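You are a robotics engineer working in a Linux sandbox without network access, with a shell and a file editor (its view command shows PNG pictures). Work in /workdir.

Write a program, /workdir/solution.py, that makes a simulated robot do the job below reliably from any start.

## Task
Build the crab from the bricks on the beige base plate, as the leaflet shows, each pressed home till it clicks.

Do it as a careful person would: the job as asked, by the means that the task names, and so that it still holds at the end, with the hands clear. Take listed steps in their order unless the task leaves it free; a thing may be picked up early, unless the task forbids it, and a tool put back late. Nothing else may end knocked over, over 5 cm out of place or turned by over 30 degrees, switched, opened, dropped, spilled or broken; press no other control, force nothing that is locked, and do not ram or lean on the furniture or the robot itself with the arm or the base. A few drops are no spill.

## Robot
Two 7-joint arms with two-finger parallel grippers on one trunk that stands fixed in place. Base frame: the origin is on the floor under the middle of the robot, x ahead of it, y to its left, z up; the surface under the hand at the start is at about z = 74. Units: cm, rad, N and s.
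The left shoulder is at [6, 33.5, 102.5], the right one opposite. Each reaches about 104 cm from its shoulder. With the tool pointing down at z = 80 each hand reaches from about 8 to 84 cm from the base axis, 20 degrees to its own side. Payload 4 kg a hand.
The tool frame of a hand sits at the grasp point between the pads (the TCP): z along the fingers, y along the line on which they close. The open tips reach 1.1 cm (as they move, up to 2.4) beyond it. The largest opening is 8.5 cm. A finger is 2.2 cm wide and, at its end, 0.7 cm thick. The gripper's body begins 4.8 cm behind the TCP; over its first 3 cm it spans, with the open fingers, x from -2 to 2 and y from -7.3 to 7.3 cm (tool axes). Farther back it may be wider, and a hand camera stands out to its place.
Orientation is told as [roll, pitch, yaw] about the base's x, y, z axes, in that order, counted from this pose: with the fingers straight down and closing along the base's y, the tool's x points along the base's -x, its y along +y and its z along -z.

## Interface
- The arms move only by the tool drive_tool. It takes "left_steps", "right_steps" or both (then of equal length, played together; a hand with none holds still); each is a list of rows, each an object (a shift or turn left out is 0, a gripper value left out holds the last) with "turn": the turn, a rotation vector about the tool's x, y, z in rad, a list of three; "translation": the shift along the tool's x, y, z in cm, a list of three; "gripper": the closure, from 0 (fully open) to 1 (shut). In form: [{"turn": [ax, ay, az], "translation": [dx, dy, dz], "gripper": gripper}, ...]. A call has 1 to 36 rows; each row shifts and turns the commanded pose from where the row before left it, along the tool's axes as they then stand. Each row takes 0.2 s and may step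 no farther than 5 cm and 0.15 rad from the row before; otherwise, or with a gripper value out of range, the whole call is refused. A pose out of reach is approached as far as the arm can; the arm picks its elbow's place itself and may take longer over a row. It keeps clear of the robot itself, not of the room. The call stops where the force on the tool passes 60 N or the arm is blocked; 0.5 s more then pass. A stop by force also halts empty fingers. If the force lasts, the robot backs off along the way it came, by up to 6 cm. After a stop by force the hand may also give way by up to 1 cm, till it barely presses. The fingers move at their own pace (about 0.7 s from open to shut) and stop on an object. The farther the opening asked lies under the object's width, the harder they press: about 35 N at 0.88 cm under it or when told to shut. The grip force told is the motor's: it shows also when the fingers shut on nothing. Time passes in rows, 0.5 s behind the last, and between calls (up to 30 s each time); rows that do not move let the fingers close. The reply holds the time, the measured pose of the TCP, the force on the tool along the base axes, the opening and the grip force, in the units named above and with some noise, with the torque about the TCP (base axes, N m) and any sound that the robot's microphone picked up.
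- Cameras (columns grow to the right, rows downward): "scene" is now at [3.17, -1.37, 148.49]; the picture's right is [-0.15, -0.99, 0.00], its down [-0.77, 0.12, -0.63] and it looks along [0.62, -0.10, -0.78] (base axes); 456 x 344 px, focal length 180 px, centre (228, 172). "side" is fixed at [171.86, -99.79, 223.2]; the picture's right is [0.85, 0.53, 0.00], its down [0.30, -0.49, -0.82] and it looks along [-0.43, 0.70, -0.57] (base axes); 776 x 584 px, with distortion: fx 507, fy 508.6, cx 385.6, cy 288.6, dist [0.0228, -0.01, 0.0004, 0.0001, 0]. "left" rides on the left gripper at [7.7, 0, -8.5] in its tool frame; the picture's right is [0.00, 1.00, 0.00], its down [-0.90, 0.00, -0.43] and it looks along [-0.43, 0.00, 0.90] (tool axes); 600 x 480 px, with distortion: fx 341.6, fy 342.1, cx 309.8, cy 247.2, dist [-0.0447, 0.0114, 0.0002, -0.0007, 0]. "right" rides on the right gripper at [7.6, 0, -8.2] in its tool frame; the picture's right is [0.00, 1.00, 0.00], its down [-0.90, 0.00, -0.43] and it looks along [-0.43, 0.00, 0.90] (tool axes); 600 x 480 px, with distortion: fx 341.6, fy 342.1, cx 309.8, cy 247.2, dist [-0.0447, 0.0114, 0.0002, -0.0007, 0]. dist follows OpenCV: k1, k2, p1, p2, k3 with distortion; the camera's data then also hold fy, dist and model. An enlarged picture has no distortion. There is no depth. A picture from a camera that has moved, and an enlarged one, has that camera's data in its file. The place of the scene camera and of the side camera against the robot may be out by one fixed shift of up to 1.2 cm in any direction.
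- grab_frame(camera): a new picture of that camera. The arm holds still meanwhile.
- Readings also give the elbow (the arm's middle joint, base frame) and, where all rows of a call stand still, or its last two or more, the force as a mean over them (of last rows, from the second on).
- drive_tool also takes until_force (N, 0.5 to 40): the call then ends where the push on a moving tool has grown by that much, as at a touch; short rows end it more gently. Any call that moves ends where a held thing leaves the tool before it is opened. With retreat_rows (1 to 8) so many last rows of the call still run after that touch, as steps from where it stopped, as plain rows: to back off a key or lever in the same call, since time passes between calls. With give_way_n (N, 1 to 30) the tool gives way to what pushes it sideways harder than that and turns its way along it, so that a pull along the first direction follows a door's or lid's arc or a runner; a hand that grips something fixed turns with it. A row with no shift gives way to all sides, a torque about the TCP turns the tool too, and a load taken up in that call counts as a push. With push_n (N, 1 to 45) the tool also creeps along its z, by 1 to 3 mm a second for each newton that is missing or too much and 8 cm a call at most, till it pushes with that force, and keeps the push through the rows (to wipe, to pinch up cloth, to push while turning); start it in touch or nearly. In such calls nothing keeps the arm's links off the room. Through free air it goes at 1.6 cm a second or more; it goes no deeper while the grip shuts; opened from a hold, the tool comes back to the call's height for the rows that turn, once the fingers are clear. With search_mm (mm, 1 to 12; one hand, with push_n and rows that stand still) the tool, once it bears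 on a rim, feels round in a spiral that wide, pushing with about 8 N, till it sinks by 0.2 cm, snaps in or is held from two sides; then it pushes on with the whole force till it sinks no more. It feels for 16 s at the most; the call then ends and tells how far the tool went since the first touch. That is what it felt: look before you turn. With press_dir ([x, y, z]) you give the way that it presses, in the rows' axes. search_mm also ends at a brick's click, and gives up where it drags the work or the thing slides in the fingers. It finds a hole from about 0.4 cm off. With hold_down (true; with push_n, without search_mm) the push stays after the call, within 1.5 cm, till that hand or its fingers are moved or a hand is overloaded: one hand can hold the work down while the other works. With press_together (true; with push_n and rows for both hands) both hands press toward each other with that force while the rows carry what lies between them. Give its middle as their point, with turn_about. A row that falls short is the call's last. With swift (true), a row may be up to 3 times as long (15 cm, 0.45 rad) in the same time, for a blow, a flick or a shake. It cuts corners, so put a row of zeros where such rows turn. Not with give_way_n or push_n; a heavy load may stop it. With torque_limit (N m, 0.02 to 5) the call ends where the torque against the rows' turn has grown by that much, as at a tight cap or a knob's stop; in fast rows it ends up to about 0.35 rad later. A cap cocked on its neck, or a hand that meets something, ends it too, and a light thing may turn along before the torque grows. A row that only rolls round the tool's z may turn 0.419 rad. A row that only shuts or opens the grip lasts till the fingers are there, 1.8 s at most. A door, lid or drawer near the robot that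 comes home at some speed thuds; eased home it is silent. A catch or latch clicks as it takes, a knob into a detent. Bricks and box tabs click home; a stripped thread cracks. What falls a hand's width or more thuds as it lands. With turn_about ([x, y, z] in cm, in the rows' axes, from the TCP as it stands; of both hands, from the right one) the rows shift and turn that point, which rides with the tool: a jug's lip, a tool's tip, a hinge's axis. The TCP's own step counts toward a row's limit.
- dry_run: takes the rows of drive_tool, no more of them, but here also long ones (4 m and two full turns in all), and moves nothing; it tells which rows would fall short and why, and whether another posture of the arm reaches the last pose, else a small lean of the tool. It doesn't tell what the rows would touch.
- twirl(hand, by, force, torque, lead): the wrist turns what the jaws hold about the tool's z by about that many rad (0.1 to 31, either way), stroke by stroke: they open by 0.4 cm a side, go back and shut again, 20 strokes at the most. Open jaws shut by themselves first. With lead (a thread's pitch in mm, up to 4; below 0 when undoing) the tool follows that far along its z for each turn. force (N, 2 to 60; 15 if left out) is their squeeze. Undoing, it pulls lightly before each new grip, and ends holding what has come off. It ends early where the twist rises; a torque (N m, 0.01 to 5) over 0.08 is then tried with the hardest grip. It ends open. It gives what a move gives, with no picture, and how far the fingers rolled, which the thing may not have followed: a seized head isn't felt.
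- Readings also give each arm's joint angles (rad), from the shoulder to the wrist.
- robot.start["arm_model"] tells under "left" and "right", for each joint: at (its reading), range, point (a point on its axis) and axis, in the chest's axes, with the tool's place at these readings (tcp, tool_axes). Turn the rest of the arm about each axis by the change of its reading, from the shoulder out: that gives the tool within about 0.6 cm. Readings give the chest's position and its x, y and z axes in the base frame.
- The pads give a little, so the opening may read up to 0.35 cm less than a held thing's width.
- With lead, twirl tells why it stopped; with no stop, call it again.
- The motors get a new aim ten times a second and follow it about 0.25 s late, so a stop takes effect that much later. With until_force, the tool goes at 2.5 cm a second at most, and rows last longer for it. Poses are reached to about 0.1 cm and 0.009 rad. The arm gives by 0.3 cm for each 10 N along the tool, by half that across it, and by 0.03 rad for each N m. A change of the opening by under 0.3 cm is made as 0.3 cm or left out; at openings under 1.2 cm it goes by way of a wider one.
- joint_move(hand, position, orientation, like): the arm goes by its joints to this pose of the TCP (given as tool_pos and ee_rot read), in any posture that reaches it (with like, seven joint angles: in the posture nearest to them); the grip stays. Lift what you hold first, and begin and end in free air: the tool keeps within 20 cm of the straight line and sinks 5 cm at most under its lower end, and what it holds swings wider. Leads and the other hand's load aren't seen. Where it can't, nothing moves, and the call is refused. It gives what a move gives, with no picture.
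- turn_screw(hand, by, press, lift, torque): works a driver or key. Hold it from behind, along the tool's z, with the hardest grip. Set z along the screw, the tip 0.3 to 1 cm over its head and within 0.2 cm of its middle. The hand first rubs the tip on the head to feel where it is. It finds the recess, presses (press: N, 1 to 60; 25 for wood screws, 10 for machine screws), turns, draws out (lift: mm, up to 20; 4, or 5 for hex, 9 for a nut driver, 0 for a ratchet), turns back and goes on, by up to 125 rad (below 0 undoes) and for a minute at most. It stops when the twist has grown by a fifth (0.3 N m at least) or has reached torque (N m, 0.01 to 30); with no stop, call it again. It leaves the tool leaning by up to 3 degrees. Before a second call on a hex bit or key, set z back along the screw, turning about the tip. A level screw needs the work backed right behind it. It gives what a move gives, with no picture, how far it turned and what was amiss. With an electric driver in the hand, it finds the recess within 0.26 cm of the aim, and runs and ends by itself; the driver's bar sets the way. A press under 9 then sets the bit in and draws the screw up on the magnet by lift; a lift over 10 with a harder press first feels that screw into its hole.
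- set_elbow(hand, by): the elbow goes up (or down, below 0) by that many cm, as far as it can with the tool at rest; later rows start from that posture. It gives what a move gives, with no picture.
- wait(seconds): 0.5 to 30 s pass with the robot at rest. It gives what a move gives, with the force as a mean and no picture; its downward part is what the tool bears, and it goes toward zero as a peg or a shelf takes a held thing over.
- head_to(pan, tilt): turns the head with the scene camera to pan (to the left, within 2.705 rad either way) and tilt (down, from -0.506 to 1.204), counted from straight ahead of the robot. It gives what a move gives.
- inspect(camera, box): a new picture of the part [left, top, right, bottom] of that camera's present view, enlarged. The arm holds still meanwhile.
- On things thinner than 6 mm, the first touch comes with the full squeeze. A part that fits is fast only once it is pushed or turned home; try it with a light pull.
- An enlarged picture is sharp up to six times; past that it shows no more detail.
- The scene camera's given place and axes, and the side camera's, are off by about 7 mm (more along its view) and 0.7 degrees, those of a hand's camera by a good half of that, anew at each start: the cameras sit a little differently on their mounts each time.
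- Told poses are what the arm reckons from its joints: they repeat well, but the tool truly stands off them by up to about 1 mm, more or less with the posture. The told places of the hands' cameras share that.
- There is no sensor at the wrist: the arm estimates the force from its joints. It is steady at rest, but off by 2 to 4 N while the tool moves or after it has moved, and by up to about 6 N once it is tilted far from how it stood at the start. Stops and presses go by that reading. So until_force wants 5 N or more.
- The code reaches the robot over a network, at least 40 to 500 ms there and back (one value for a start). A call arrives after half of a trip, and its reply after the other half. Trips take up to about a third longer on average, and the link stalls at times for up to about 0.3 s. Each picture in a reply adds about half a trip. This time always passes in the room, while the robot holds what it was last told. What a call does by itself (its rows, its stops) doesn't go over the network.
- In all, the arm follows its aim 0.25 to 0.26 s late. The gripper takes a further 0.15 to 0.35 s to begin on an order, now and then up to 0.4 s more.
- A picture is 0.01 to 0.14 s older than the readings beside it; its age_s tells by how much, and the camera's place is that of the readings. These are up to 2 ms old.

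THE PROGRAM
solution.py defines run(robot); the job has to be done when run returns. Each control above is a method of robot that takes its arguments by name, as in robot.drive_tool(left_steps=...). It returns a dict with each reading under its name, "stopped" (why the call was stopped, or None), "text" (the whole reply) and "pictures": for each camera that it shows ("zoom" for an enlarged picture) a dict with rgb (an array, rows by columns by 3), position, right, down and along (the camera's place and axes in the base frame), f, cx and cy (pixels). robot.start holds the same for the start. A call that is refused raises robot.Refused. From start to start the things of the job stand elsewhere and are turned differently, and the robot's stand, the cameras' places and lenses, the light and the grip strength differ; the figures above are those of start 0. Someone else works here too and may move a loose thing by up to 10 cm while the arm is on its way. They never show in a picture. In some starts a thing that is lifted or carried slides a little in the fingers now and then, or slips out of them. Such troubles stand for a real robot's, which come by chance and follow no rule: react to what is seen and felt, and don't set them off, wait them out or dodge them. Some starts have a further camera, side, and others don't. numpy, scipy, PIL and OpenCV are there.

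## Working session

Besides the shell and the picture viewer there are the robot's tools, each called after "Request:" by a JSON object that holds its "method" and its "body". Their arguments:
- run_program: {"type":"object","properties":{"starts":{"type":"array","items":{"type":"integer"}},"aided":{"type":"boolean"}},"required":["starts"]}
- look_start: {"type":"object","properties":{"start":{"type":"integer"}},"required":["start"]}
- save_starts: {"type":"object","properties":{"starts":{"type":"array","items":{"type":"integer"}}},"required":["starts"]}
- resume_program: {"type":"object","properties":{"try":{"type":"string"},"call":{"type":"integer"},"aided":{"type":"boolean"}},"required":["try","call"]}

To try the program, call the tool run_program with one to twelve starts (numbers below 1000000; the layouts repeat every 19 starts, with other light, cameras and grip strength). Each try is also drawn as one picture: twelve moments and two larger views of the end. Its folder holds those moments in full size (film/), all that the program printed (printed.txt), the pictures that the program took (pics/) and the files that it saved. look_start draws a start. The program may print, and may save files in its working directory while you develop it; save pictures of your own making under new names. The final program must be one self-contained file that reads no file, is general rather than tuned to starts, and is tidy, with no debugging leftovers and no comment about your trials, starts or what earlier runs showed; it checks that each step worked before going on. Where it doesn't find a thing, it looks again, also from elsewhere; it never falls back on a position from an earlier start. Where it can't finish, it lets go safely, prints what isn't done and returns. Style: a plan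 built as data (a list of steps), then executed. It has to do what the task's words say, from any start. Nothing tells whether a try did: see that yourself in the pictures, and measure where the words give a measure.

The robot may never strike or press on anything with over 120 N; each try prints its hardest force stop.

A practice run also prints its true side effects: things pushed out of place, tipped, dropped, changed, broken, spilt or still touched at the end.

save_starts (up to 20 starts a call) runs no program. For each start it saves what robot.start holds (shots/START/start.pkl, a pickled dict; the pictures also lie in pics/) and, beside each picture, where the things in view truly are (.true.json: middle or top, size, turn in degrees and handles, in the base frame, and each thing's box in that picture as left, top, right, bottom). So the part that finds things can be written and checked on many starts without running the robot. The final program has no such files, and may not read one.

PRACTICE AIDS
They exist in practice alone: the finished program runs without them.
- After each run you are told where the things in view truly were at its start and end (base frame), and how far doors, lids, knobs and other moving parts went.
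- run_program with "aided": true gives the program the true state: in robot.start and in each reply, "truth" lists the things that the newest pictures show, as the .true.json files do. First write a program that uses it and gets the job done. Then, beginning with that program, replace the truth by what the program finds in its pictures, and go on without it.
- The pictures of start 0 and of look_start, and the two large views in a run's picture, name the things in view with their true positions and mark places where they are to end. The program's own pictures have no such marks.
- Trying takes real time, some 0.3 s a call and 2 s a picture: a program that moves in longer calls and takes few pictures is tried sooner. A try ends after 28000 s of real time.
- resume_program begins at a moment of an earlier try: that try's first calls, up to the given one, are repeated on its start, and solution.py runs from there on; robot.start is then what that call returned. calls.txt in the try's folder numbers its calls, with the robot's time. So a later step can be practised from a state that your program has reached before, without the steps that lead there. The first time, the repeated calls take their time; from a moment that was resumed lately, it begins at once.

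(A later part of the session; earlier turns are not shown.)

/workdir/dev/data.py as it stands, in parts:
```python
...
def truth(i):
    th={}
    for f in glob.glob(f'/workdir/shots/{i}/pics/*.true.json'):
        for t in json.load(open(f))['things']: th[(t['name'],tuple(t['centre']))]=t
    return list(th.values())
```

```bash
cd /workdir; cat src/2_vision.py
```

```text
# ------------------------------------------------------------------ seeing

# How well each pixel label (in the order OTHER ... UNSEEN) suits a thing of a given colour.
SUITS = {RED: (0.3, -1.5, 1, 0, -0.5, 0, -0.3, 0),
         ORANGE: (0.3, -1.5, 0, 1, 0.7, 0, -0.5, 0),
         BEIGE: (0.3, -1.5, 0, 0.3, 1, 0.6, 0, 0),
         WHITE: (0.5, -1, 0, -0.3, 0.3, 1, -0.3, 0),
         BLACK: (0.5, -0.3, -0.5, -0.5, -0.5, -0.2, 1, 0)}
AREA_LOW, AREA_SIZE = np.array([35.0, -75.0]), np.array([80.0, 140.0])
Thing = namedtuple('Thing', 'kind pose')


def label(smooth):
    """Sorts the pixels by colour, with the turquoise table top as the measure of light."""
    hue, sat, val = cv2.split(cv2.cvtColor(smooth, cv2.COLOR_RGB2HSV))
    hue = (hue + 60) % 360 - 60
    teal = (abs(hue - 180) < 35) & (sat > 0.15) & (val > 60)
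    table_sat, table_val = (np.median(sat[teal]), np.median(val[teal])) if teal.sum() > 500 else (0.35, 170)
    labels = np.full(hue.shape, OTHER, np.uint8)
    labels[(sat < 0.25) & (val > 0.55 * table_val)] = WHITE
    labels[(abs(hue - 180) < 32) & (sat > 0.55 * table_sat)] = TABLE
    labels[(hue > 38) & (hue < 100) & (sat > 0.15)] = BEIGE
    labels[(hue > 12) & (hue <= 38) & (sat > 0.25)] = ORANGE
    labels[(hue <= 12) & (sat > 0.2)] = RED
    labels[(val < 0.3 * table_val) & (sat * val < 0.1 * table_val)] = BLACK
    return labels


def filled(points, shape):
    """A mask of the convex hull of these (column, row) points."""
    mask = np.zeros(shape, np.uint8)
    hull = cv2.convexHull(np.clip(points, -1e4, 1e4).astype(np.float32))
    cv2.fillConvexPoly(mask, np.rint(hull * 16).astype(np.int32), 1, shift=4)
    return mask > 0


def grown(mask, by):
    return cv2.dilate(mask.astype(np.uint8), np.ones((2 * by + 1, 2 * by + 1))) > 0


class View:
    """A picture without distortion from a hand camera."""

    def __init__(self, picture, mount, correction, hand_hulls):
        axes = np.array([picture['right'], picture['down'], picture['along']]).T
        self.told = pose(picture['position'], Rotation.from_matrix(axes).as_matrix())
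        self.camera = self.told @ correction
        self.eye = self.camera[:3, 3]
        self.tool = self.told @ np.linalg.inv(mount)
        self.f, self.centre = picture['f'], np.array([picture['cx'], picture['cy']])
        self.smooth = cv2.GaussianBlur(picture['rgb'].astype(np.float32), (0, 0), 0.8)
        self.labels = label(self.smooth)
        self.covered = np.any([self.mask(apply(self.tool, hull)) for hull in hand_hulls], axis=0)
        self.labels[self.covered] = UNSEEN

    def project(self, points, camera=None):
        camera = self.camera if camera is None else camera
        local = (np.asarray(points) - camera[:3, 3]) @ camera[:3, :3]
        depth = np.maximum(local[..., 2], 0.1)
        return local[..., :2] / depth[..., None] * self.f + self.centre, depth

    def mask(self, points):
        return filled(self.project(points)[0], self.smooth.shape[:2])

    def silhouette(self, thing):
        return self.mask(apply(thing.pose, thing.kind.shape.outer))

    def shows(self, points):
        """Which of these points lie in the picture and clear of the hand."""
        uv, _ = self.project(points)
        inside = (uv > 3).all(axis=1) & (uv < np.array(self.covered.shape[::-1]) - 4).all(axis=1)
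        inside[inside] = ~self.covered[uv[inside, 1].astype(int), uv[inside, 0].astype(int)]
        return inside


class Chart:
    """A view's labels laid out on a level plane."""

    def __init__(self, view, level, low, size, cell, labels=None):
        self.view, self.level, self.low, self.cell = view, level, np.array(low), cell
        rows, columns = np.mgrid[:int(size[1] / cell), :int(size[0] / cell)]
        uv, _ = view.project(np.dstack([low[0] + columns * cell, low[1] + rows * cell, np.full(rows.shape, level)]))
        self.labels = cv2.remap(view.labels if labels is None else labels, np.clip(uv, -9, 9999).astype(np.float32),
                                None, cv2.INTER_NEAREST, borderValue=UNSEEN)

    def cells(self, thing):
        """Where the lines of sight through a thing's corners meet the chart."""
        points, eye = apply(thing.pose, thing.kind.shape.outer), self.view.eye
        spots = eye[:2] + (points[:, :2] - eye[:2]) * ((eye[2] - self.level) / (eye[2] - points[:, 2]))[:, None]
        return (spots - self.low) / self.cell

    def placings(self, parts, guesses):
        """Slides each guessed pose to where the parts' colours suit best; the best come first."""
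        scores = {kind.colour: np.array(SUITS[kind.colour], np.float32)[self.labels] for kind, _ in parts}
        found = []
        for T in guesses:
            outlines = [self.cells(thing) for thing in placed(parts, T)]
            corner = np.floor(np.vstack(outlines).min(axis=0))
            stamp = np.zeros(np.ceil(np.vstack(outlines).max(axis=0) - corner)[::-1].astype(int) + 1, np.uint8)
            for (kind, _), outline in zip(parts, outlines):
                stamp[filled(outline - corner, stamp.shape)] = kind.colour
            if np.all(np.less_equal(stamp.shape, self.labels.shape)):
                total = sum(cv2.matchTemplate(score, (stamp == colour).astype(np.float32), cv2.TM_CCORR)
                            for colour, score in scores.items())
                _, value, _, at = cv2.minMaxLoc(total)
                found.append((value, shifted(T, np.r_[(at - corner) * self.cell, 0])))
        return [T for _, T in sorted(found, key=lambda item: -item[0])]


def alone(kind):
    return [Thing(kind, np.eye(4))]


def placed(parts, T):
    return [Thing(kind, T @ place) for kind, place in parts]


def hidden(eye, points, thing):
    """Which points the thing's body hides from the eye."""
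    inverse, planes = np.linalg.inv(thing.pose), thing.kind.shape.planes
    start = apply(inverse, eye)
    height = planes[:, :3] @ start + planes[:, 3] + 0.02
    rate = (apply(inverse, points) - start) @ planes[:, :3].T
    crossing = -height / np.where(rate == 0, 1e-9, rate)
    enter = np.where(rate < 0, crossing, 0).max(axis=1)
    leave = np.where(rate >= 0, crossing, 1).min(axis=1)
    return enter < np.minimum(leave, 1)


class Edges:
    """The edges that a view should show of parts at the pose T, and the picture's gradients across them."""

    def __init__(self, view, parts, T, blockers, reach):
        things, samples = placed(parts, T), []
        for kind, W in things:
            shape = kind.shape
            sight = apply(np.linalg.inv(W), view.eye) - shape.points
            front1, front2 = (sight * shape.face1).sum(axis=1) > 0, (sight * shape.face2).sum(axis=1) > 0
            sharp = (shape.face1 * shape.face2).sum(axis=1) < 0.95
            keep = np.flatnonzero((front1 != front2) | (front1 & front2 & sharp))
            samples.append((apply(W, shape.points[keep]), shape.tangents[keep] @ W[:3, :3].T, keep < shape.body_samples))
        points, tangents, body = (np.concatenate(column) for column in zip(*samples))
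        keep = view.shows(points)
        for thing in [*things, *blockers]:
            keep[keep] = ~hidden(view.eye, points[keep], thing)
        self.points, self.body, self.count = points[keep], body[keep], keep.sum()
        if self.count < 20:
            return
        self.uv, depth = view.project(self.points)
        along = view.project(self.points + 0.01 * tangents[keep])[0] - self.uv
        normals = along[:, ::-1] * (1, -1) / np.maximum(np.linalg.norm(along, axis=1), 1e-9)[:, None]
        self.scale = view.f / depth
        slant = (normals * (self.uv - view.centre)).sum(axis=1) / view.f
        push = (np.c_[normals, -slant] * self.scale[:, None]) @ view.camera[:3, :3].T
        self.jacobian = np.c_[push, np.cross(self.points - T[:3, 3], push)]
        self.half = int(2 * (reach * self.scale.max() + 3))
        offsets = np.arange(-self.half - 1, self.half + 2) / 2
        grid = (self.uv[:, None] + offsets[:, None] * normals[:, None]).astype(np.float32)
        profile = cv2.remap(view.smooth, grid, None, cv2.INTER_CUBIC, borderMode=cv2.BORDER_REPLICATE)
        self.gradient = np.linalg.norm(profile[:, 2:] - profile[:, :-2], axis=2)

    def best_of(self, steps):
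        """The pose step that lays the most samples on strong edges; outline and studs count alike."""
        strength = (self.gradient / (self.gradient + 12)).astype(np.float32)
        strength = cv2.GaussianBlur(strength, (0, 1), max(0.1 * np.median(self.scale), 1))
        rows = np.r_[np.flatnonzero(self.body)[::1 + self.body.sum() // 400],
                     np.flatnonzero(~self.body)[::1 + 2 * (self.count // 1500)]]
        weights = np.where(self.body[rows], 1 / max(self.body[rows].sum(), 50), 1 / max((~self.body[rows]).sum(), 50))
        merits = [strength[rows, np.clip(np.rint(2 * chunk @ self.jacobian[rows].T).astype(int) + self.half, 0, 2 * self.half)] @ weights
                  for chunk in np.array_split(steps, 1 + len(steps) // 1000)]
        return steps[np.concatenate(merits).argmax()]

    def match(self, width):
        """For each sample: how many pixels off the nearest strong edge lies, and a weight from 0 to 1."""
        g = self.gradient
        offsets = np.arange(-self.half + 1, self.half) / 2
        peak = (g[:, 1:-1] >= g[:, :-2]) & (g[:, 1:-1] > g[:, 2:])
        spread = np.maximum(width * self.scale, 0.8)[:, None]
        merit = peak * g[:, 1:-1] / (g[:, 1:-1] + 8) * np.exp(-0.5 * (offsets / spread) ** 2)
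        rows, best = np.arange(self.count), merit.argmax(axis=1)
        a, b, c = g[rows, best], g[rows, best + 1], g[rows, best + 2]
        return offsets[best] + 0.25 * np.clip((c - a) / np.maximum(2 * b - a - c, 1e-6), -1, 1), merit[rows, best]


# outline: the mean weight of the body's edges; evidence: the sum of all weights above what grain gives.
Fit = namedtuple('Fit', 'pose outline evidence')
SLIDE_AND_SPIN = np.eye(6)[[0, 1, 5]]


def fit(view, parts, T, leeway, reach=0.0, twist=0.0, blockers=(), ways=SLIDE_AND_SPIN):
    """Lays the parts' edges on the picture's, starting from T.

    It first tries shifts up to reach along the first two ways and turns up to twist about the third.
    leeway tells how far T may be off: (sideways, in height, in tilt, in yaw).
    """
    start, sigma = T, np.maximum(np.array(leeway, float)[[0, 0, 1, 2, 2, 3]], 1e-5)
    if reach:
        sweep = twist * max(kind.shape.radius for kind, _ in parts)
        edges = Edges(view, parts, T, blockers, 1.5 * reach + sweep)
        if edges.count >= 20:
            shifts = np.linspace(-reach, reach, 2 * int(reach / 0.06) + 1)
            turns = np.linspace(-twist, twist, 2 * int(sweep / 0.08) + 1) if sweep > 0.08 else [0]
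            T = nudged(T, edges.best_of(np.stack(np.meshgrid(shifts, shifts, turns), axis=-1).reshape(-1, 3) @ ways))
    for width in (0.1, 0.07, 0.05, 0.04, 0.04, 0.04):
        edges = Edges(view, parts, T, blockers, 2.5 * width)
        if edges.count < 20:
            return Fit(T, 0.0, 0.0)
        offset, weight = edges.match(width)
        weighted = edges.jacobian.T * weight / 4
        T = nudged(T, np.linalg.solve(weighted @ edges.jacobian + np.diag(sigma ** -2),
                                      weighted @ offset - step_between(start, T) / sigma ** 2))
    return Fit(T, weight[edges.body].sum() / max(edges.body.sum(), 20), (weight - 0.4).sum())


def suitability(view, things):
    """How well the colours within the things' silhouettes suit them (1 at best), and the share unseen."""
    expected = np.zeros(view.labels.shape, np.uint8)
    for thing in things:
        expected[view.silhouette(thing)] = thing.kind.colour
    seen = (expected > 0) & (view.labels != UNSEEN)
    score = sum(np.array(SUITS[colour])[view.labels[seen & (expected == colour)]].sum() for colour in SUITS)
    corners = np.vstack([apply(thing.pose, thing.kind.shape.outer) for thing in things])
    return score / max(seen.sum(), 1), 1 - view.shows(corners).mean()


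def find_work(view, parts, z, near=None, blockers=()):
    """The pose of the plate with what is built on it, sought about the pose near; None if it is not in view."""
    labels = view.labels.copy()
    for thing in blockers:
        labels[grown(view.silhouette(thing), 3)] = UNSEEN
    if near is None:
        chart = Chart(view, z + PLATE_H, AREA_LOW, AREA_SIZE, 0.3, labels)
        near, yaws = flat(*view.tool[:2, 3], z, 0), np.arange(-np.pi, 0, 0.04)
    else:
        chart = Chart(view, z + PLATE_H, near[:2, 3] - 27, (54, 54), 0.25, labels)
        yaws = yaw_of(near) + np.arange(-0.6, 0.61, 0.04)
    guesses = chart.placings(parts, [flat(*near[:2, 3], z, yaw) for yaw in yaws])
    if not guesses:
        return None
    guess = chart.placings(parts, [nudged(guesses[0], np.array([0, 0, 0, 0, 0, a])) for a in np.linspace(-0.04, 0.04, 5)])[0]
    for reach in (0.6, 0.2):
        result = fit(view, parts, guess, (1, 0.3, 0.01, 0.05), reach, reach / 20, blockers)
        guess = result.pose
    if result.outline > 0.45 and result.evidence > 30 and suitability(view, placed(parts, guess))[0] > 0.4:
        return guess
    return None


def find_bricks(view, z, known=()):
    """The upright bricks that lie on the table in full view, leaving out the known things."""
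    labels = view.labels.copy()
    for thing in known:
        labels[grown(view.silhouette(thing), 2) & (labels != UNSEEN)] = OTHER
    cell, found = 0.125, []
    whole = Chart(view, z + 1, AREA_LOW, AREA_SIZE, cell, labels)
    for colour in (RED, ORANGE, WHITE, BLACK):
        blobs = cv2.morphologyEx((whole.labels == colour).astype(np.uint8), cv2.MORPH_OPEN, np.ones((3, 3)))
        count, index, stats, _ = cv2.connectedComponentsWithStats(blobs)
        for i in range(1, count):
            x, y, w, h, area = stats[i]
            if (0.6 if colour == BLACK else 3) < area * cell ** 2 < 200:
                x0, y0 = max(x - 30, 0), max(y - 30, 0)
                blob = index[y0:y + h + 30, x0:x + w + 30] == i
                chart = Chart(view, z + 1, AREA_LOW + cell * np.array([x0, y0]), cell * np.array(blob.shape[::-1]), cell, labels)
                for brick in explain_blob(chart, blob, colour, z):
                    if all(apart(brick.pose, other.pose) > 1.4 for other in found):
                        found.append(brick)
    return found


def explain_blob(chart, blob, colour, z):
    """Takes bricks off a patch of colour, the best supported first, till none is left."""
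    view, bricks = chart.view, []
    around = grown(blob, 4)
    if (chart.labels[around & ~blob] == TABLE).mean() < 0.2:
        return bricks
    chart.labels[~grown(blob, 8) & (chart.labels == colour)] = TABLE
    while blob.sum() * chart.cell ** 2 > (0.6 if colour == BLACK else 6 if bricks else 3):
        middle = chart.low + np.argwhere(blob).mean(axis=0)[::-1] * chart.cell
        trials = []
        for kind in (k for k in KINDS if k.colour == colour):
            spins = kind is not BLACK_ROUND
            yaws = np.linspace(0, kind.period, max(1, int(kind.period * kind.shape.radius / 0.45)), endpoint=False)
            tried = []
            for T in chart.placings(alone(kind), [flat(*middle, z, yaw) for yaw in yaws]):
                if len(tried) < 4 and all(abs(wrap(yaw_of(T) - yaw, kind.period)) > 0.9 for yaw in tried):
                    tried.append(yaw_of(T))
                    result = fit(view, alone(kind), T, (1, 0.1, 0.005, 0.3 * spins), 0.4, 0.15 * spins, bricks)
                    trials.append((result, Thing(kind, result.pose)))
        if not trials:
            break
        result, brick = max(trials, key=lambda trial: trial[0].evidence)
        suits, unseen = suitability(view, [brick])
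        if result.outline < 0.47 or suits < (0.15 if colour == BLACK else 0.3) or unseen > 0.05:
            break
        bricks.append(brick)
        taken = filled(chart.cells(brick), blob.shape)
        chart.labels[taken] = UNSEEN
        rest = cv2.morphologyEx((blob & ~grown(taken, 2)).astype(np.uint8), cv2.MORPH_OPEN, np.ones((5, 5))) > 0
        if rest.sum() >= blob.sum():
            break
        blob = rest
    return bricks
```

```bash
cd /workdir; cat src/3_hand.py; cat dev/base.py; cat dev/data.py
```

```text
# ------------------------------------------------------------------ the arms

FINGERS_DOWN = pose(rotation=np.diag([-1.0, 1.0, -1.0]))
MAX_WIDTH = 8.5
WRIST_LENGTH, ARM_LENGTH = 31.0, 72.6


def tip_length(width):
    """How far the fingertips reach beyond the TCP at this opening."""
    return np.sqrt(5.715 ** 2 - (width / 2 - 0.55) ** 2) - 3.34


def hand_hulls(width, margin=0.0):
    """Convex pieces (tool axes) that enclose the pads, the links and the palm."""
    tip, half = tip_length(width), width / 2
    pad = [(half - margin, tip + margin), (half + 0.75 + margin, tip + margin), (half + 1.5 + margin, tip - 1.2),
           (half + 2.0 + margin, tip - 3.9), (half - margin, tip - 3.9)]
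    links = [(half + 0.2 - margin, tip - 3.6 + margin), (half + 2.3 + margin, tip - 3.6 + margin),
             (half / 2 + 5.3 + margin, -5.5), (half / 2 + 5.3 + margin, -8), (0.8, -8), (min(half, 1.2), -5.2)]
    hulls = [[(x, side * y, z) for x in (-depth - margin, depth + margin) for y, z in outline]
             for side in (1, -1) for outline, depth in ((pad, 1.1), (links, 2.0))]
    return hulls + [[(x, y, z) for x in (-3, 3) for y in (-4, 4) for z in (-5, -8)]]


def upright(x, y, z, yaw):
    """The pose of a tool that points straight down; at yaw 0 its camera is on the robot's side."""
    return flat(x, y, z, yaw) @ FINGERS_DOWN


class Hand:
    def __init__(self, robot, name):
        self.robot, self.name, self.side = robot, name, 1 if name == 'left' else -1
        self.readings = robot.start
        self.shoulder = np.add(robot.start['chest position'], robot.start['arm_model'][name]['point'][1])
        self.aim = self.tool
        self.correction = np.eye(4)
        picture = robot.grab_frame(camera=name)['pictures'][name]
        axes = np.array([picture['right'], picture['down'], picture['along']]).T
        self.mount = np.linalg.inv(self.tool) @ pose(picture['position'], Rotation.from_matrix(axes).as_matrix())
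        self.box = [0, 0, *picture['rgb'].shape[1::-1]]
        self.calibrated = self.parked = self.clicked = False

    @property
    def tool(self):
        rotation = Rotation.from_euler('xyz', self.readings[self.name + '_ee_rot']).as_matrix()
        return pose(self.readings[self.name + '_tool_pos'], rotation) @ FINGERS_DOWN

    @property
    def width(self):
        return self.readings[self.name + '_width']

    @property
    def force(self):
        return np.array(self.readings[self.name + '_wrist_force'])

    def outward(self, position):
        way = np.r_[position[:2] - self.shoulder[:2], 0]
        return way / np.linalg.norm(way)

    def bearing(self, position):
        way = self.outward(position)
        return np.arctan2(way[1], way[0])

    def winding(self, T):
        """How far the wrist is turned away from its stop at the tool pose T."""
        return (self.side * (yaw_of(T @ FINGERS_DOWN) - self.bearing(T[:3, 3])) + 0.35) % (2 * np.pi) - 0.35

    def slack(self, T):
        """By how much the arm could stretch farther at the tool pose T."""
        return ARM_LENGTH - np.linalg.norm(T[:3, 3] - WRIST_LENGTH * T[:3, 2] - self.shoulder)

    def reaches(self, T):
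        return self.slack(T) > 0 and 0.1 < self.winding(T) < 5.6

    def facing_out(self, x, y, z, lean=0.0, winding=0.4):
        """An easy tool pose with the camera toward the shoulder and the fingers leant outward."""
        T = upright(x, y, z, self.bearing(np.array([x, y])) + self.side * winding)
        return nudged(T, np.r_[0, 0, 0, lean * np.cross(self.outward(T[:3, 3]), UP)])

    def drive(self, rows, **options):
        """Runs rows; True unless the call was stopped."""
        self.parked = False
        for first in range(0, len(rows), 36):
            self.readings = self.robot.drive_tool(**{self.name + '_steps': rows[first:first + 36]}, **options)
            self.clicked |= 'click' in str(self.readings.get('heard', ''))
            if self.readings['stopped']:
                self.aim = self.tool
                return False
        return True

    def line(self, A, B, pace):
        """Tool poses from A to B; the wrist turns the way that does not pass its stop."""
        yaws = [self.bearing(T[:3, 3]) + self.side * self.winding(T) for T in (A, B)]
        leans = [turn_vector(T[:3, :3] @ upright(0, 0, 0, yaw)[:3, :3].T) for T, yaw in zip((A, B), yaws)]
        count = int(max(np.linalg.norm(B[:3, 3] - A[:3, 3]) / pace,
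                        (abs(yaws[1] - yaws[0]) + np.linalg.norm(leans[1] - leans[0])) / 0.14)) + 1
        return [nudged(upright(*state[:4]), np.r_[0, 0, 0, state[4:]]) for state in
                np.linspace(np.r_[A[:3, 3], yaws[0], leans[0]], np.r_[B[:3, 3], yaws[1], leans[1]], count + 1)[1:]]

    def move(self, *poses, width=None, pace=4.0, rest=0, **options):
        rows = []
        for goal in poses:
            for T in self.line(self.aim, goal, pace):
                step = np.linalg.inv(self.aim) @ T
                rows.append({'translation': step[:3, 3].tolist(), 'turn': turn_vector(step[:3, :3]).tolist()})
                self.aim = T
        if width is not None:
            rows[0]['gripper'] = closure(width)
        return self.drive(rows + [{}] * rest, **options)

    def open_to(self, width):
        self.drive([{'gripper': closure(width)}])

    def settle(self, goal, within=0.025, tries=5):
        """Corrects the aim till the tool stands at the goal; the joints alone miss it by a millimetre."""
        for _ in range(tries):
            error = step_between(self.tool, goal)
            if np.linalg.norm(error * (1, 1, 0.3, 2, 2, 4)) < within:
                break
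            self.move(nudged(self.aim, 0.8 * error), rest=1)

    def feel(self, z, force=6.0):
        """Goes down to the height z at most; True if it met something on the way."""
        return not self.move(at_height(self.aim, z), pace=0.25, until_force=force)

    def look(self):
        picture = self.robot.inspect(camera=self.name, box=self.box)['pictures']['zoom']
        return View(picture, self.mount, self.correction, hand_hulls(self.width, 0.12 if self.calibrated else 0.6))


def closure(width):
    return float(np.clip(1 - width / MAX_WIDTH, 0, 1))

import numpy as np, cv2, pickle
from scipy.spatial.transform import Rotation as Rot
R0=np.diag([-1.,1.,-1.])
def rot_of(rpy): return Rot.from_euler('xyz',rpy).as_matrix()@R0
class Arm:
    def __init__(s,robot,name,st):
        s.r=robot; s.n=name; s.st=st
    def pose(s):
        return np.array(s.st['r'][s.n+'_tool_pos']), rot_of(s.st['r'][s.n+'_ee_rot'])
    def rows(s,p,R,grip=None,step=4.0,turn=0.14,start=None):
        p0,Ra=start or s.pose()
        rv=Rot.from_matrix(Ra.T@R).as_rotvec()
        n=max(1,int(np.ceil(max(np.linalg.norm(p-p0)/step,np.linalg.norm(rv)/turn))))
        out=[]
        for i in range(n):
            Ri=Ra@Rot.from_rotvec(rv*i/n).as_matrix()
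            row={'translation':(Ri.T@(p-p0)/n).tolist(),'turn':(rv/n).tolist()}
            if grip is not None: row['gripper']=grip
            out.append(row)
        return out
    def drive(s,rows,**k):
        for i in range(0,len(rows),36):
            r=s.r.drive_tool(**{s.n+'_steps':rows[i:i+36]},**k)
            s.st['r']=r
        return r
    def go(s,p,R,grip=None,**k):
        return s.drive(s.rows(np.array(p,float),R,grip),**k)
def brief(r,n,tag=''):
    ex=[l[:200] for l in r['text'].split('\n') if not l.startswith(('left_','right_','chest','head','clock','right j','left j','stopped in row'))]
    log(tag,r['clock'],r[n+'_tool_pos'],r[n+'_ee_rot'],'F',r[n+'_wrist_force'],'w',r[n+'_width'],r[n+'_gripper_force'],(r['stopped'] or '')[:90],ex or '')
def log(*a):
    with open('log.txt','a') as f: print(*a,file=f)
class CArm:
    """tracks the commanded pose"""
    def __init__(s,robot,name):
        s.r=robot; s.n=name; s.last=robot.start; s.sync(); s.pics=[]
    def meas(s): return np.array(s.last[s.n+'_tool_pos']), rot_of(s.last[s.n+'_ee_rot'])
    def sync(s): s.p,s.R=s.meas()
    def rows(s,p,R,grip=None,step=4.0,turn=0.14):
        p=np.array(p,float); rv=Rot.from_matrix(s.R.T@R).as_rotvec()
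        n=max(1,int(np.ceil(max(np.linalg.norm(p-s.p)/step,np.linalg.norm(rv)/turn))))
        out=[]
        for i in range(n):
            Ri=s.R@Rot.from_rotvec(rv*i/n).as_matrix()
            row={'translation':(Ri.T@(p-s.p)/n).tolist(),'turn':(rv/n).tolist()}
            if grip is not None: row['gripper']=grip
            out.append(row)
        return out
    def drive(s,rows,**k):
        for i in range(0,len(rows),36):
            s.last=s.r.drive_tool(**{s.n+'_steps':rows[i:i+36]},**k)
        return s.last
    def go(s,p,R=None,grip=None,step=4.0,**k):
        R=s.R if R is None else R
        r=s.drive(s.rows(p,R,grip,step),**k); s.p,s.R=np.array(p,float),R
        if r['stopped'] or k.get('push_n'): s.sync()
        return r
    def grip(s,g): return s.drive([{'gripper':g}])
    def pic(s,box=(0,0,600,480),tag=''):
        r=s.r.inspect(camera=s.n,box=list(box))
        s.pics.append(dict(pic=r['pictures']['zoom'],tag=tag,pos=s.last[s.n+'_tool_pos'],rot=s.last[s.n+'_ee_rot'],w=s.last[s.n+'_width'],truth=r.get('truth')))
        pickle.dump(s.pics,open(s.n+'_pics.pkl','wb'))
        return r
    def b(s,tag=''): brief(s.last,s.n,tag)
def yawR(deg,pitch=0): return rot_of([0,pitch,np.radians(deg)])
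def near(truth,name,xy):
    return min([t for t in truth if name in t['name']],key=lambda t:np.hypot(t['centre'][0]-xy[0],t['centre'][1]-xy[1]))
REC=[]
def rec(A):
    r=A.last; REC.append(dict(cp=A.p.copy(),cR=A.R.copy(),**{k:r[A.n+'_'+k] for k in ('tool_pos','ee_rot','wrist_force','moment','joint angles')}))
    pickle.dump(REC,open('rec.pkl','wb'))
import pickle,json,glob,numpy as np,cv2
def start_pic(i,cam):
    s=pickle.load(open(f'/workdir/shots/{i}/start.pkl','rb')); p=dict(s['pictures'][cam])
    K=np.array([[p['f'],0,p['cx']],[0,p['fy'],p['cy']],[0,0,1]]); K2=K.copy(); K2[1,1]=p['f']
    m=cv2.initUndistortRectifyMap(K,np.array(p['dist']),None,K2,p['rgb'].shape[1::-1],cv2.CV_32FC1)
    p['rgb']=cv2.remap(p['rgb'],*m,cv2.INTER_CUBIC,borderMode=cv2.BORDER_REPLICATE)
    return p,s
def truth(i):
    th={}
    for f in glob.glob(f'/workdir/shots/{i}/pics/*.true.json'):
        for t in json.load(open(f))['things']: th[(t['name'],tuple(t['centre']))]=t
    return list(th.values())
```

View /workdir/dev/leaflet.png

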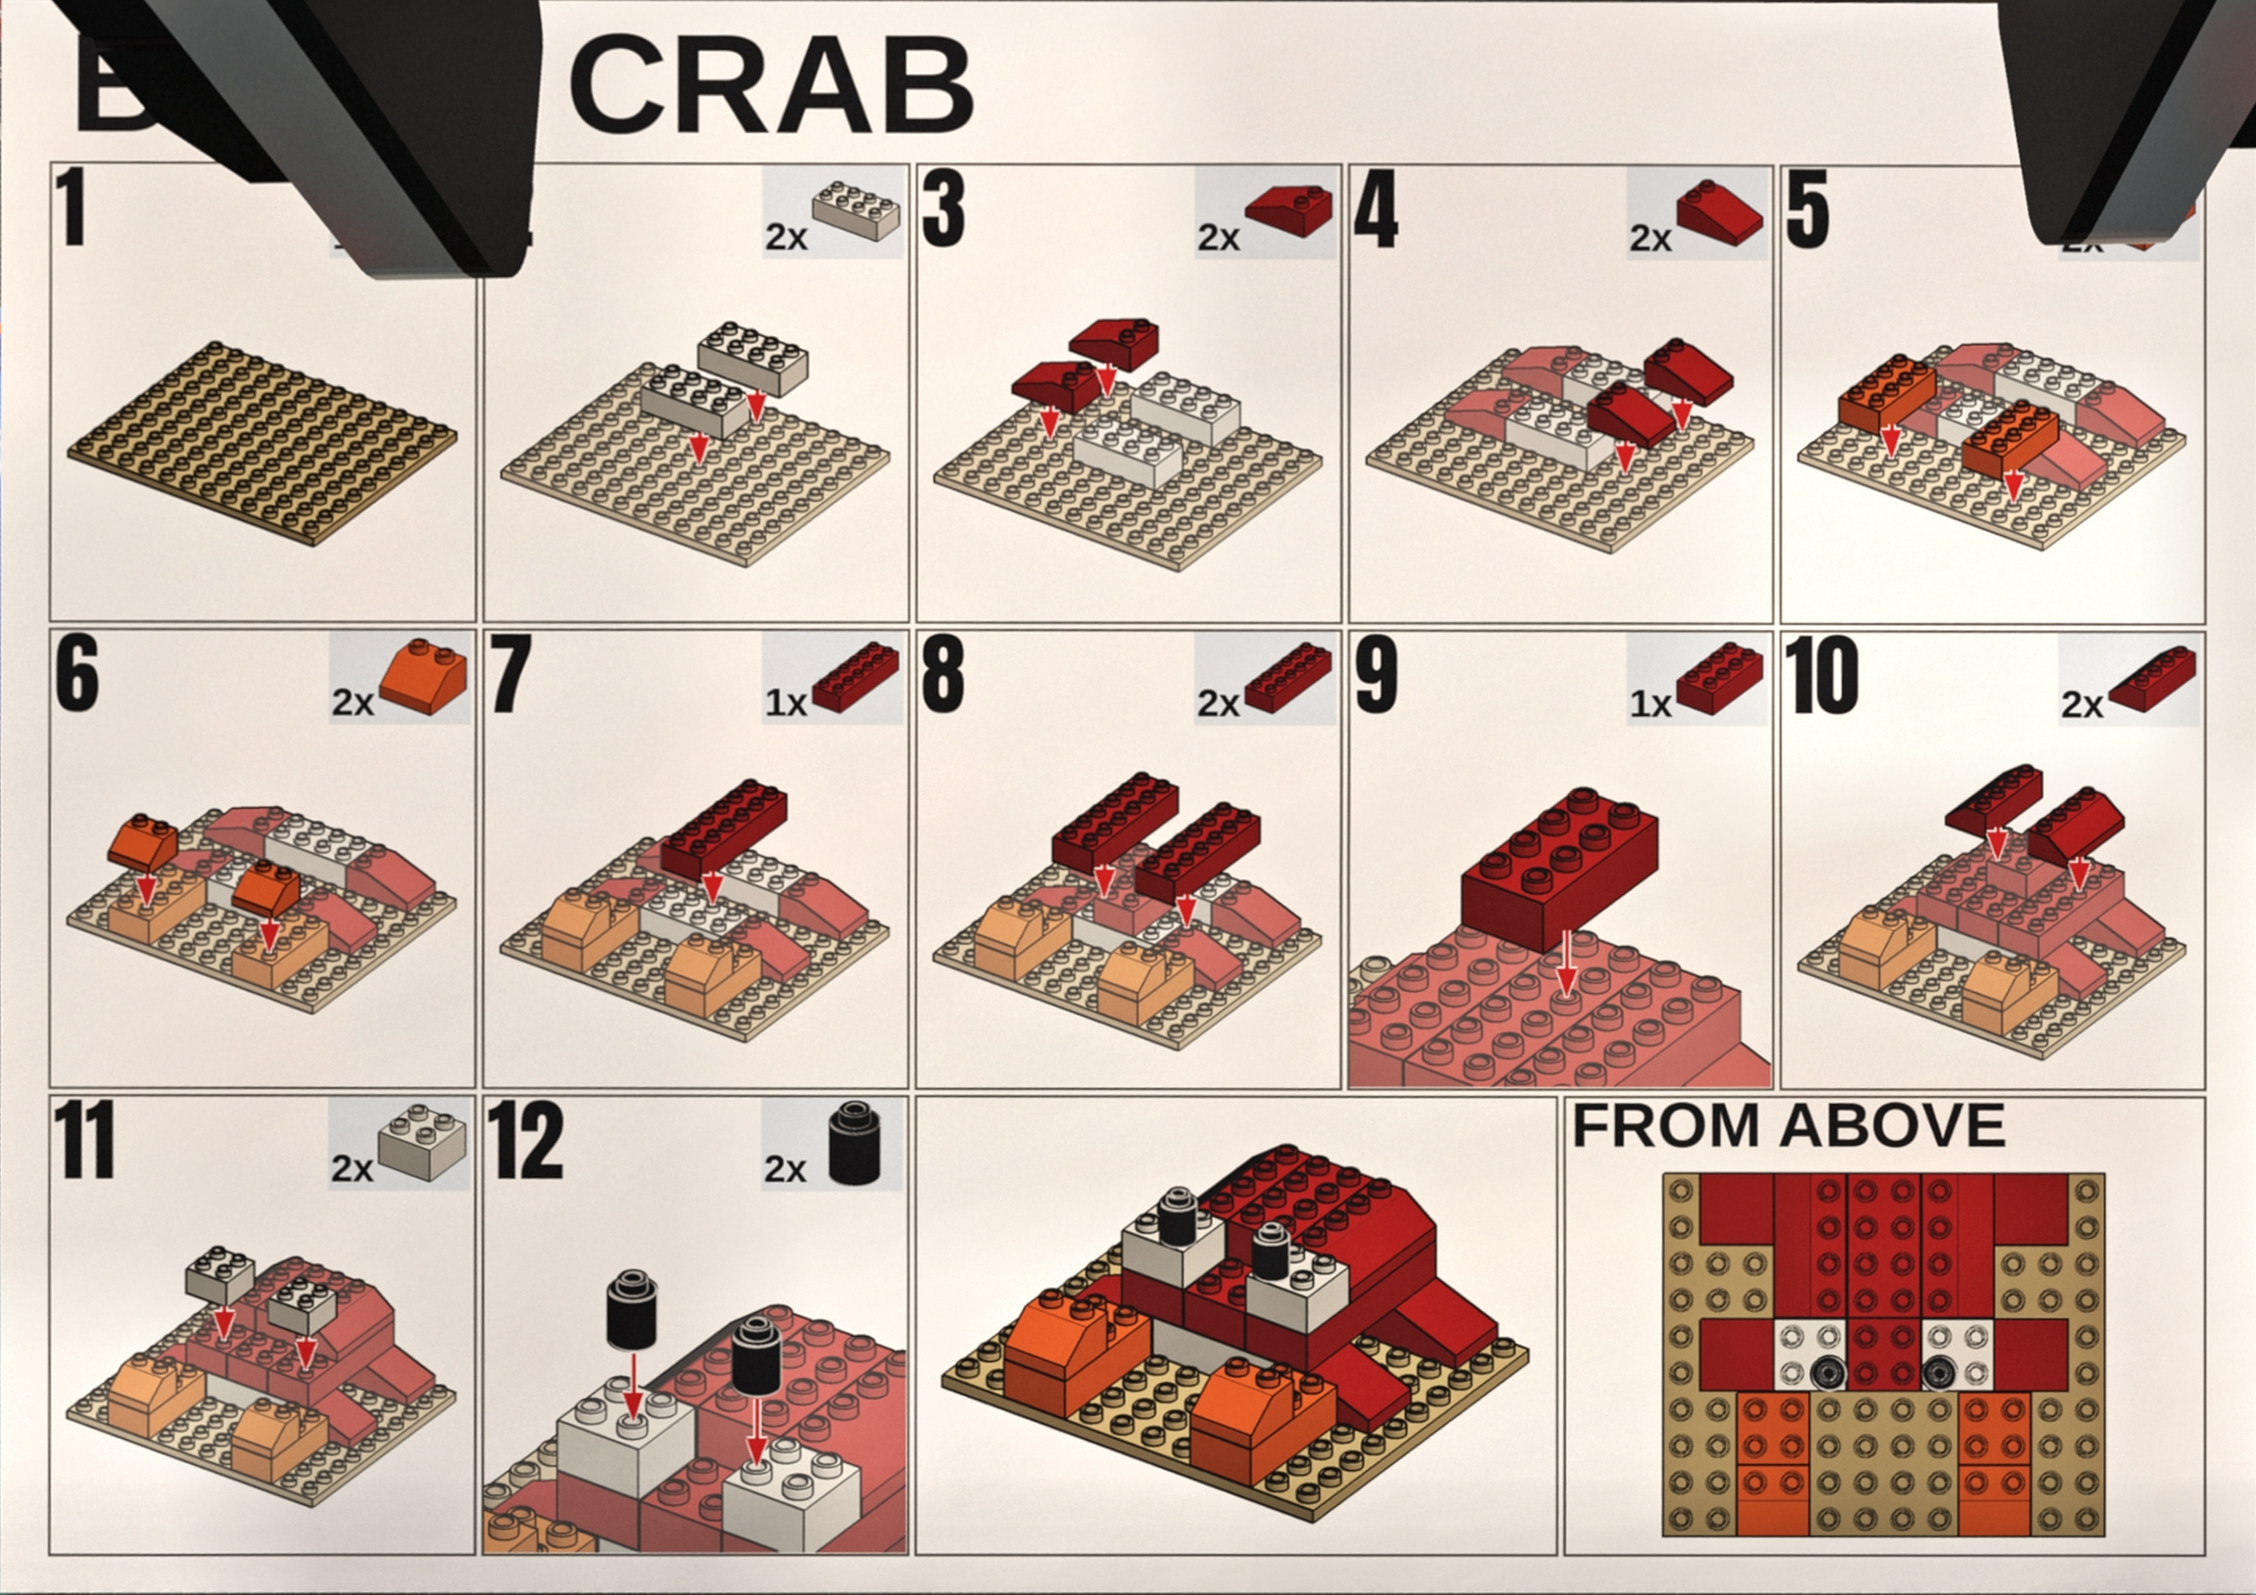

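View /workdir/start0/pics/000_scene.png

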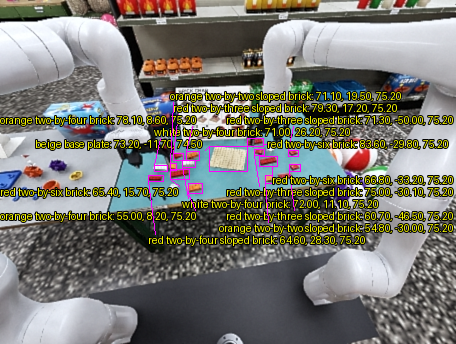

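```bash
cd /workdir; cat dev/sheet.py; ls shots/0 shots/0/pics; ls runs/005_start6 runs/005_start6/*/ | head -60; cat solution.py | tail -40; python -c "
import sys; sys.path.insert(0,'dev')
from data import *
for t in truth(0): print(t)
"
```

```text
import sys,pickle,numpy as np,cv2
def sheet(ims,cols,out,scale=1.0):
    H=max(i.shape[0] for i in ims);W=max(i.shape[1] for i in ims)
    rows=(len(ims)+cols-1)//cols
    o=np.zeros((rows*H,cols*W,3),np.uint8)
    for k,i in enumerate(ims):
        o[k//cols*H:k//cols*H+i.shape[0],k%cols*W:k%cols*W+i.shape[1]]=i
    if scale!=1: o=cv2.resize(o,None,fx=scale,fy=scale,interpolation=cv2.INTER_AREA)
    cv2.imwrite(out,o[...,::-1])
if __name__=='__main__':
    P=pickle.load(open(sys.argv[1],'rb'))
    idx=[int(a) for a in sys.argv[3:]] or range(len(P))
    sheet([P[i]['pic']['rgb'] for i in idx],int(sys.argv[2]),'/workdir/dev/a.png')
shots/0:
pics
start.pkl

shots/0/pics:
000_left.json
000_left.png
000_left.true.json
000_right.json
000_right.png
000_right.true.json
000_scene.json
000_scene.png
000_scene.true.json
000_side.json
000_side.png
000_side.true.json
runs/005_start6:
calls.txt
film
film.png
log.txt
pics
printed.txt
right_pics.pkl
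solution.py

runs/005_start6/film/:
00_0s.png
01_5s.png
02_5s.png
03_10s.png
04_17s.png
05_17s.png
06_23s.png
07_23s.png
08_29s.png
09_34s.png
10_34s.png
11_39s.png

runs/005_start6/pics/:
000_left.json
000_left.png
000_right.json
000_right.png
000_scene.json
000_scene.png
000_side.json
000_side.png
002_zoom.json
002_zoom.png
005_zoom.json
005_zoom.png
007_zoom.json
007_zoom.png
010_zoom.json
010_zoom.png
011_zoom.json
011_zoom.png
013_zoom.json
013_zoom.png
016_zoom.json
016_zoom.png
017_zoom.json
017_zoom.png
021_zoom.json
021_zoom.png
022_zoom.json
022_zoom.png
046_zoom.json
046_zoom.png
050_zoom.json
050_zoom.png
        p=np.array(p,float); rv=Rot.from_matrix(s.R.T@R).as_rotvec()
        n=max(1,int(np.ceil(max(np.linalg.norm(p-s.p)/step,np.linalg.norm(rv)/turn))))
        out=[]
        for i in range(n):
            Ri=s.R@Rot.from_rotvec(rv*i/n).as_matrix()
            row={'translation':(Ri.T@(p-s.p)/n).tolist(),'turn':(rv/n).tolist()}
            if grip is not None: row['gripper']=grip
            out.append(row)
        return out
    def drive(s,rows,**k):
        for i in range(0,len(rows),36):
            s.last=s.r.drive_tool(**{s.n+'_steps':rows[i:i+36]},**k)
        return s.last
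    def go(s,p,R=None,grip=None,step=4.0,**k):
        R=s.R if R is None else R
        r=s.drive(s.rows(p,R,grip,step),**k); s.p,s.R=np.array(p,float),R
        if r['stopped'] or k.get('push_n'): s.sync()
        return r
    def grip(s,g): return s.drive([{'gripper':g}])
    def pic(s,box=(0,0,600,480),tag=''):
        r=s.r.inspect(camera=s.n,box=list(box))
        s.pics.append(dict(pic=r['pictures']['zoom'],tag=tag,pos=s.last[s.n+'_tool_pos'],rot=s.last[s.n+'_ee_rot'],w=s.last[s.n+'_width'],truth=r.get('truth')))
        pickle.dump(s.pics,open(s.n+'_pics.pkl','wb'))
        return r
    def b(s,tag=''): brief(s.last,s.n,tag)
def yawR(deg,pitch=0): return rot_of([0,pitch,np.radians(deg)])
def near(truth,name,xy):
    return min([t for t in truth if name in t['name']],key=lambda t:np.hypot(t['centre'][0]-xy[0],t['centre'][1]-xy[1]))
REC=[]
def rec(A):
    r=A.last; REC.append(dict(cp=A.p.copy(),cR=A.R.copy(),**{k:r[A.n+'_'+k] for k in ('tool_pos','ee_rot','wrist_force','moment','joint angles')}))
    pickle.dump(REC,open('rec.pkl','wb'))
def run(robot):
    A=CArm(robot,'right')
    for (x,y,yaw) in ((53,-12,-30),(53,-2,-90),(51,-22,-150),(77,-14,-60)):
        A.go([A.p[0],A.p[1],84]); A.go([x,y,84],yawR(yaw),grip=0.9)
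        t=np.array([x,y,76.36]); A.go(t+[0,0,0.3]); A.b(); rec(A)
        u=np.array([6-x,-33.5-y,0]); u/=np.linalg.norm(u); v=np.array([-u[1],u[0],0])
        for d,a,b in ((1,.3,0),(2,.6,0),(2,.3,0),(2,.9,0),(2,.6,.3),(2,.6,-.3),(2.7,.8,0),(0,0,0)):
            A.go(t+[0,0,-d]+a*u+b*v); r=A.drive([{}]*2); A.b(str((d,a,b))); rec(A)
{'name': 'beige base plate', 'centre': [73.2, -11.7, 74.5], 'size': [19.2, 16.0, 1.1], 'yaw': -109.0, 'tilt': 0, 'foot_top_z': [74.0, 75.1], 'box': [72, 291, 203, 396]}
{'name': 'white two-by-four brick', 'centre': [71.0, 26.2, 75.2], 'size': [6.4, 3.2, 2.3], 'yaw': 81.0, 'tilt': 0, 'foot_top_z': [74.0, 76.3], 'box': [347, 325, 392, 353]}
{'name': 'white two-by-four brick', 'centre': [72.0, 11.1, 75.2], 'size': [6.4, 3.2, 2.3], 'yaw': -96.0, 'tilt': 0, 'foot_top_z': [74.0, 76.3], 'box': [252, 331, 294, 358]}
{'name': 'red two-by-three sloped brick', 'centre': [71.3, -50.0, 75.2], 'size': [4.8, 3.2, 2.3], 'yaw': -76.0, 'tilt': 0, 'foot_top_z': [74.0, 76.3]}
{'name': 'red two-by-three sloped brick', 'centre': [79.3, 17.2, 75.2], 'size': [4.8, 3.2, 2.3], 'yaw': -66.0, 'tilt': 0, 'foot_top_z': [74.0, 76.3], 'box': [295, 364, 329, 387]}
{'name': 'red two-by-three sloped brick', 'centre': [75.0, -30.1, 75.2], 'size': [4.8, 3.2, 2.3], 'yaw': 60.0, 'tilt': 0, 'foot_top_z': [74.0, 76.3], 'box': [6, 341, 47, 368]}
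{'name': 'red two-by-three sloped brick', 'centre': [60.7, -46.5, 75.2], 'size': [4.8, 3.2, 2.3], 'yaw': -77.0, 'tilt': 0, 'foot_top_z': [74.0, 76.3]}
{'name': 'orange two-by-four brick', 'centre': [78.1, 8.6, 75.2], 'size': [6.4, 3.2, 2.3], 'yaw': -74.0, 'tilt': 0, 'foot_top_z': [74.0, 76.3], 'box': [238, 358, 281, 388]}
{'name': 'orange two-by-four brick', 'centre': [55.0, 8.2, 75.2], 'size': [6.4, 3.2, 2.3], 'yaw': 96.0, 'tilt': 0, 'foot_top_z': [74.0, 76.3], 'box': [219, 232, 272, 264]}
{'name': 'orange two-by-two sloped brick', 'centre': [54.8, -30.0, 75.2], 'size': [3.2, 3.2, 2.3], 'yaw': 73.0, 'tilt': 0, 'foot_top_z': [74.0, 76.3]}
{'name': 'orange two-by-two sloped brick', 'centre': [71.1, 19.5, 75.2], 'size': [3.2, 3.2, 2.3], 'yaw': -89.0, 'tilt': 0, 'foot_top_z': [74.0, 76.3], 'box': [316, 328, 337, 352]}
{'name': 'red two-by-six brick', 'centre': [83.6, -29.8, 75.2], 'size': [9.6, 3.2, 2.3], 'yaw': -86.0, 'tilt': 0, 'foot_top_z': [74.0, 76.3], 'box': [13, 382, 74, 408]}
{'name': 'red two-by-six brick', 'centre': [66.8, -33.2, 75.2], 'size': [9.6, 3.2, 2.3], 'yaw': -84.0, 'tilt': 0, 'foot_top_z': [74.0, 76.3], 'box': [-6, 303, 26, 329]}
{'name': 'red two-by-six brick', 'centre': [65.4, 15.7, 75.2], 'size': [9.6, 3.2, 2.3], 'yaw': -85.0, 'tilt': 0, 'foot_top_z': [74.0, 76.3], 'box': [268, 296, 335, 325]}
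{'name': 'red two-by-four brick', 'centre': [87.2, 26.6, 75.2], 'size': [6.4, 3.2, 2.3], 'yaw': 66.0, 'tilt': 0, 'foot_top_z': [74.0, 76.3], 'box': [344, 395, 385, 425]}
{'name': 'red two-by-four sloped brick', 'centre': [64.6, 28.3, 75.2], 'size': [3.2, 6.4, 2.3], 'yaw': -10.0, 'tilt': 0, 'foot_top_z': [74.0, 76.3], 'box': [362, 289, 411, 315]}
```

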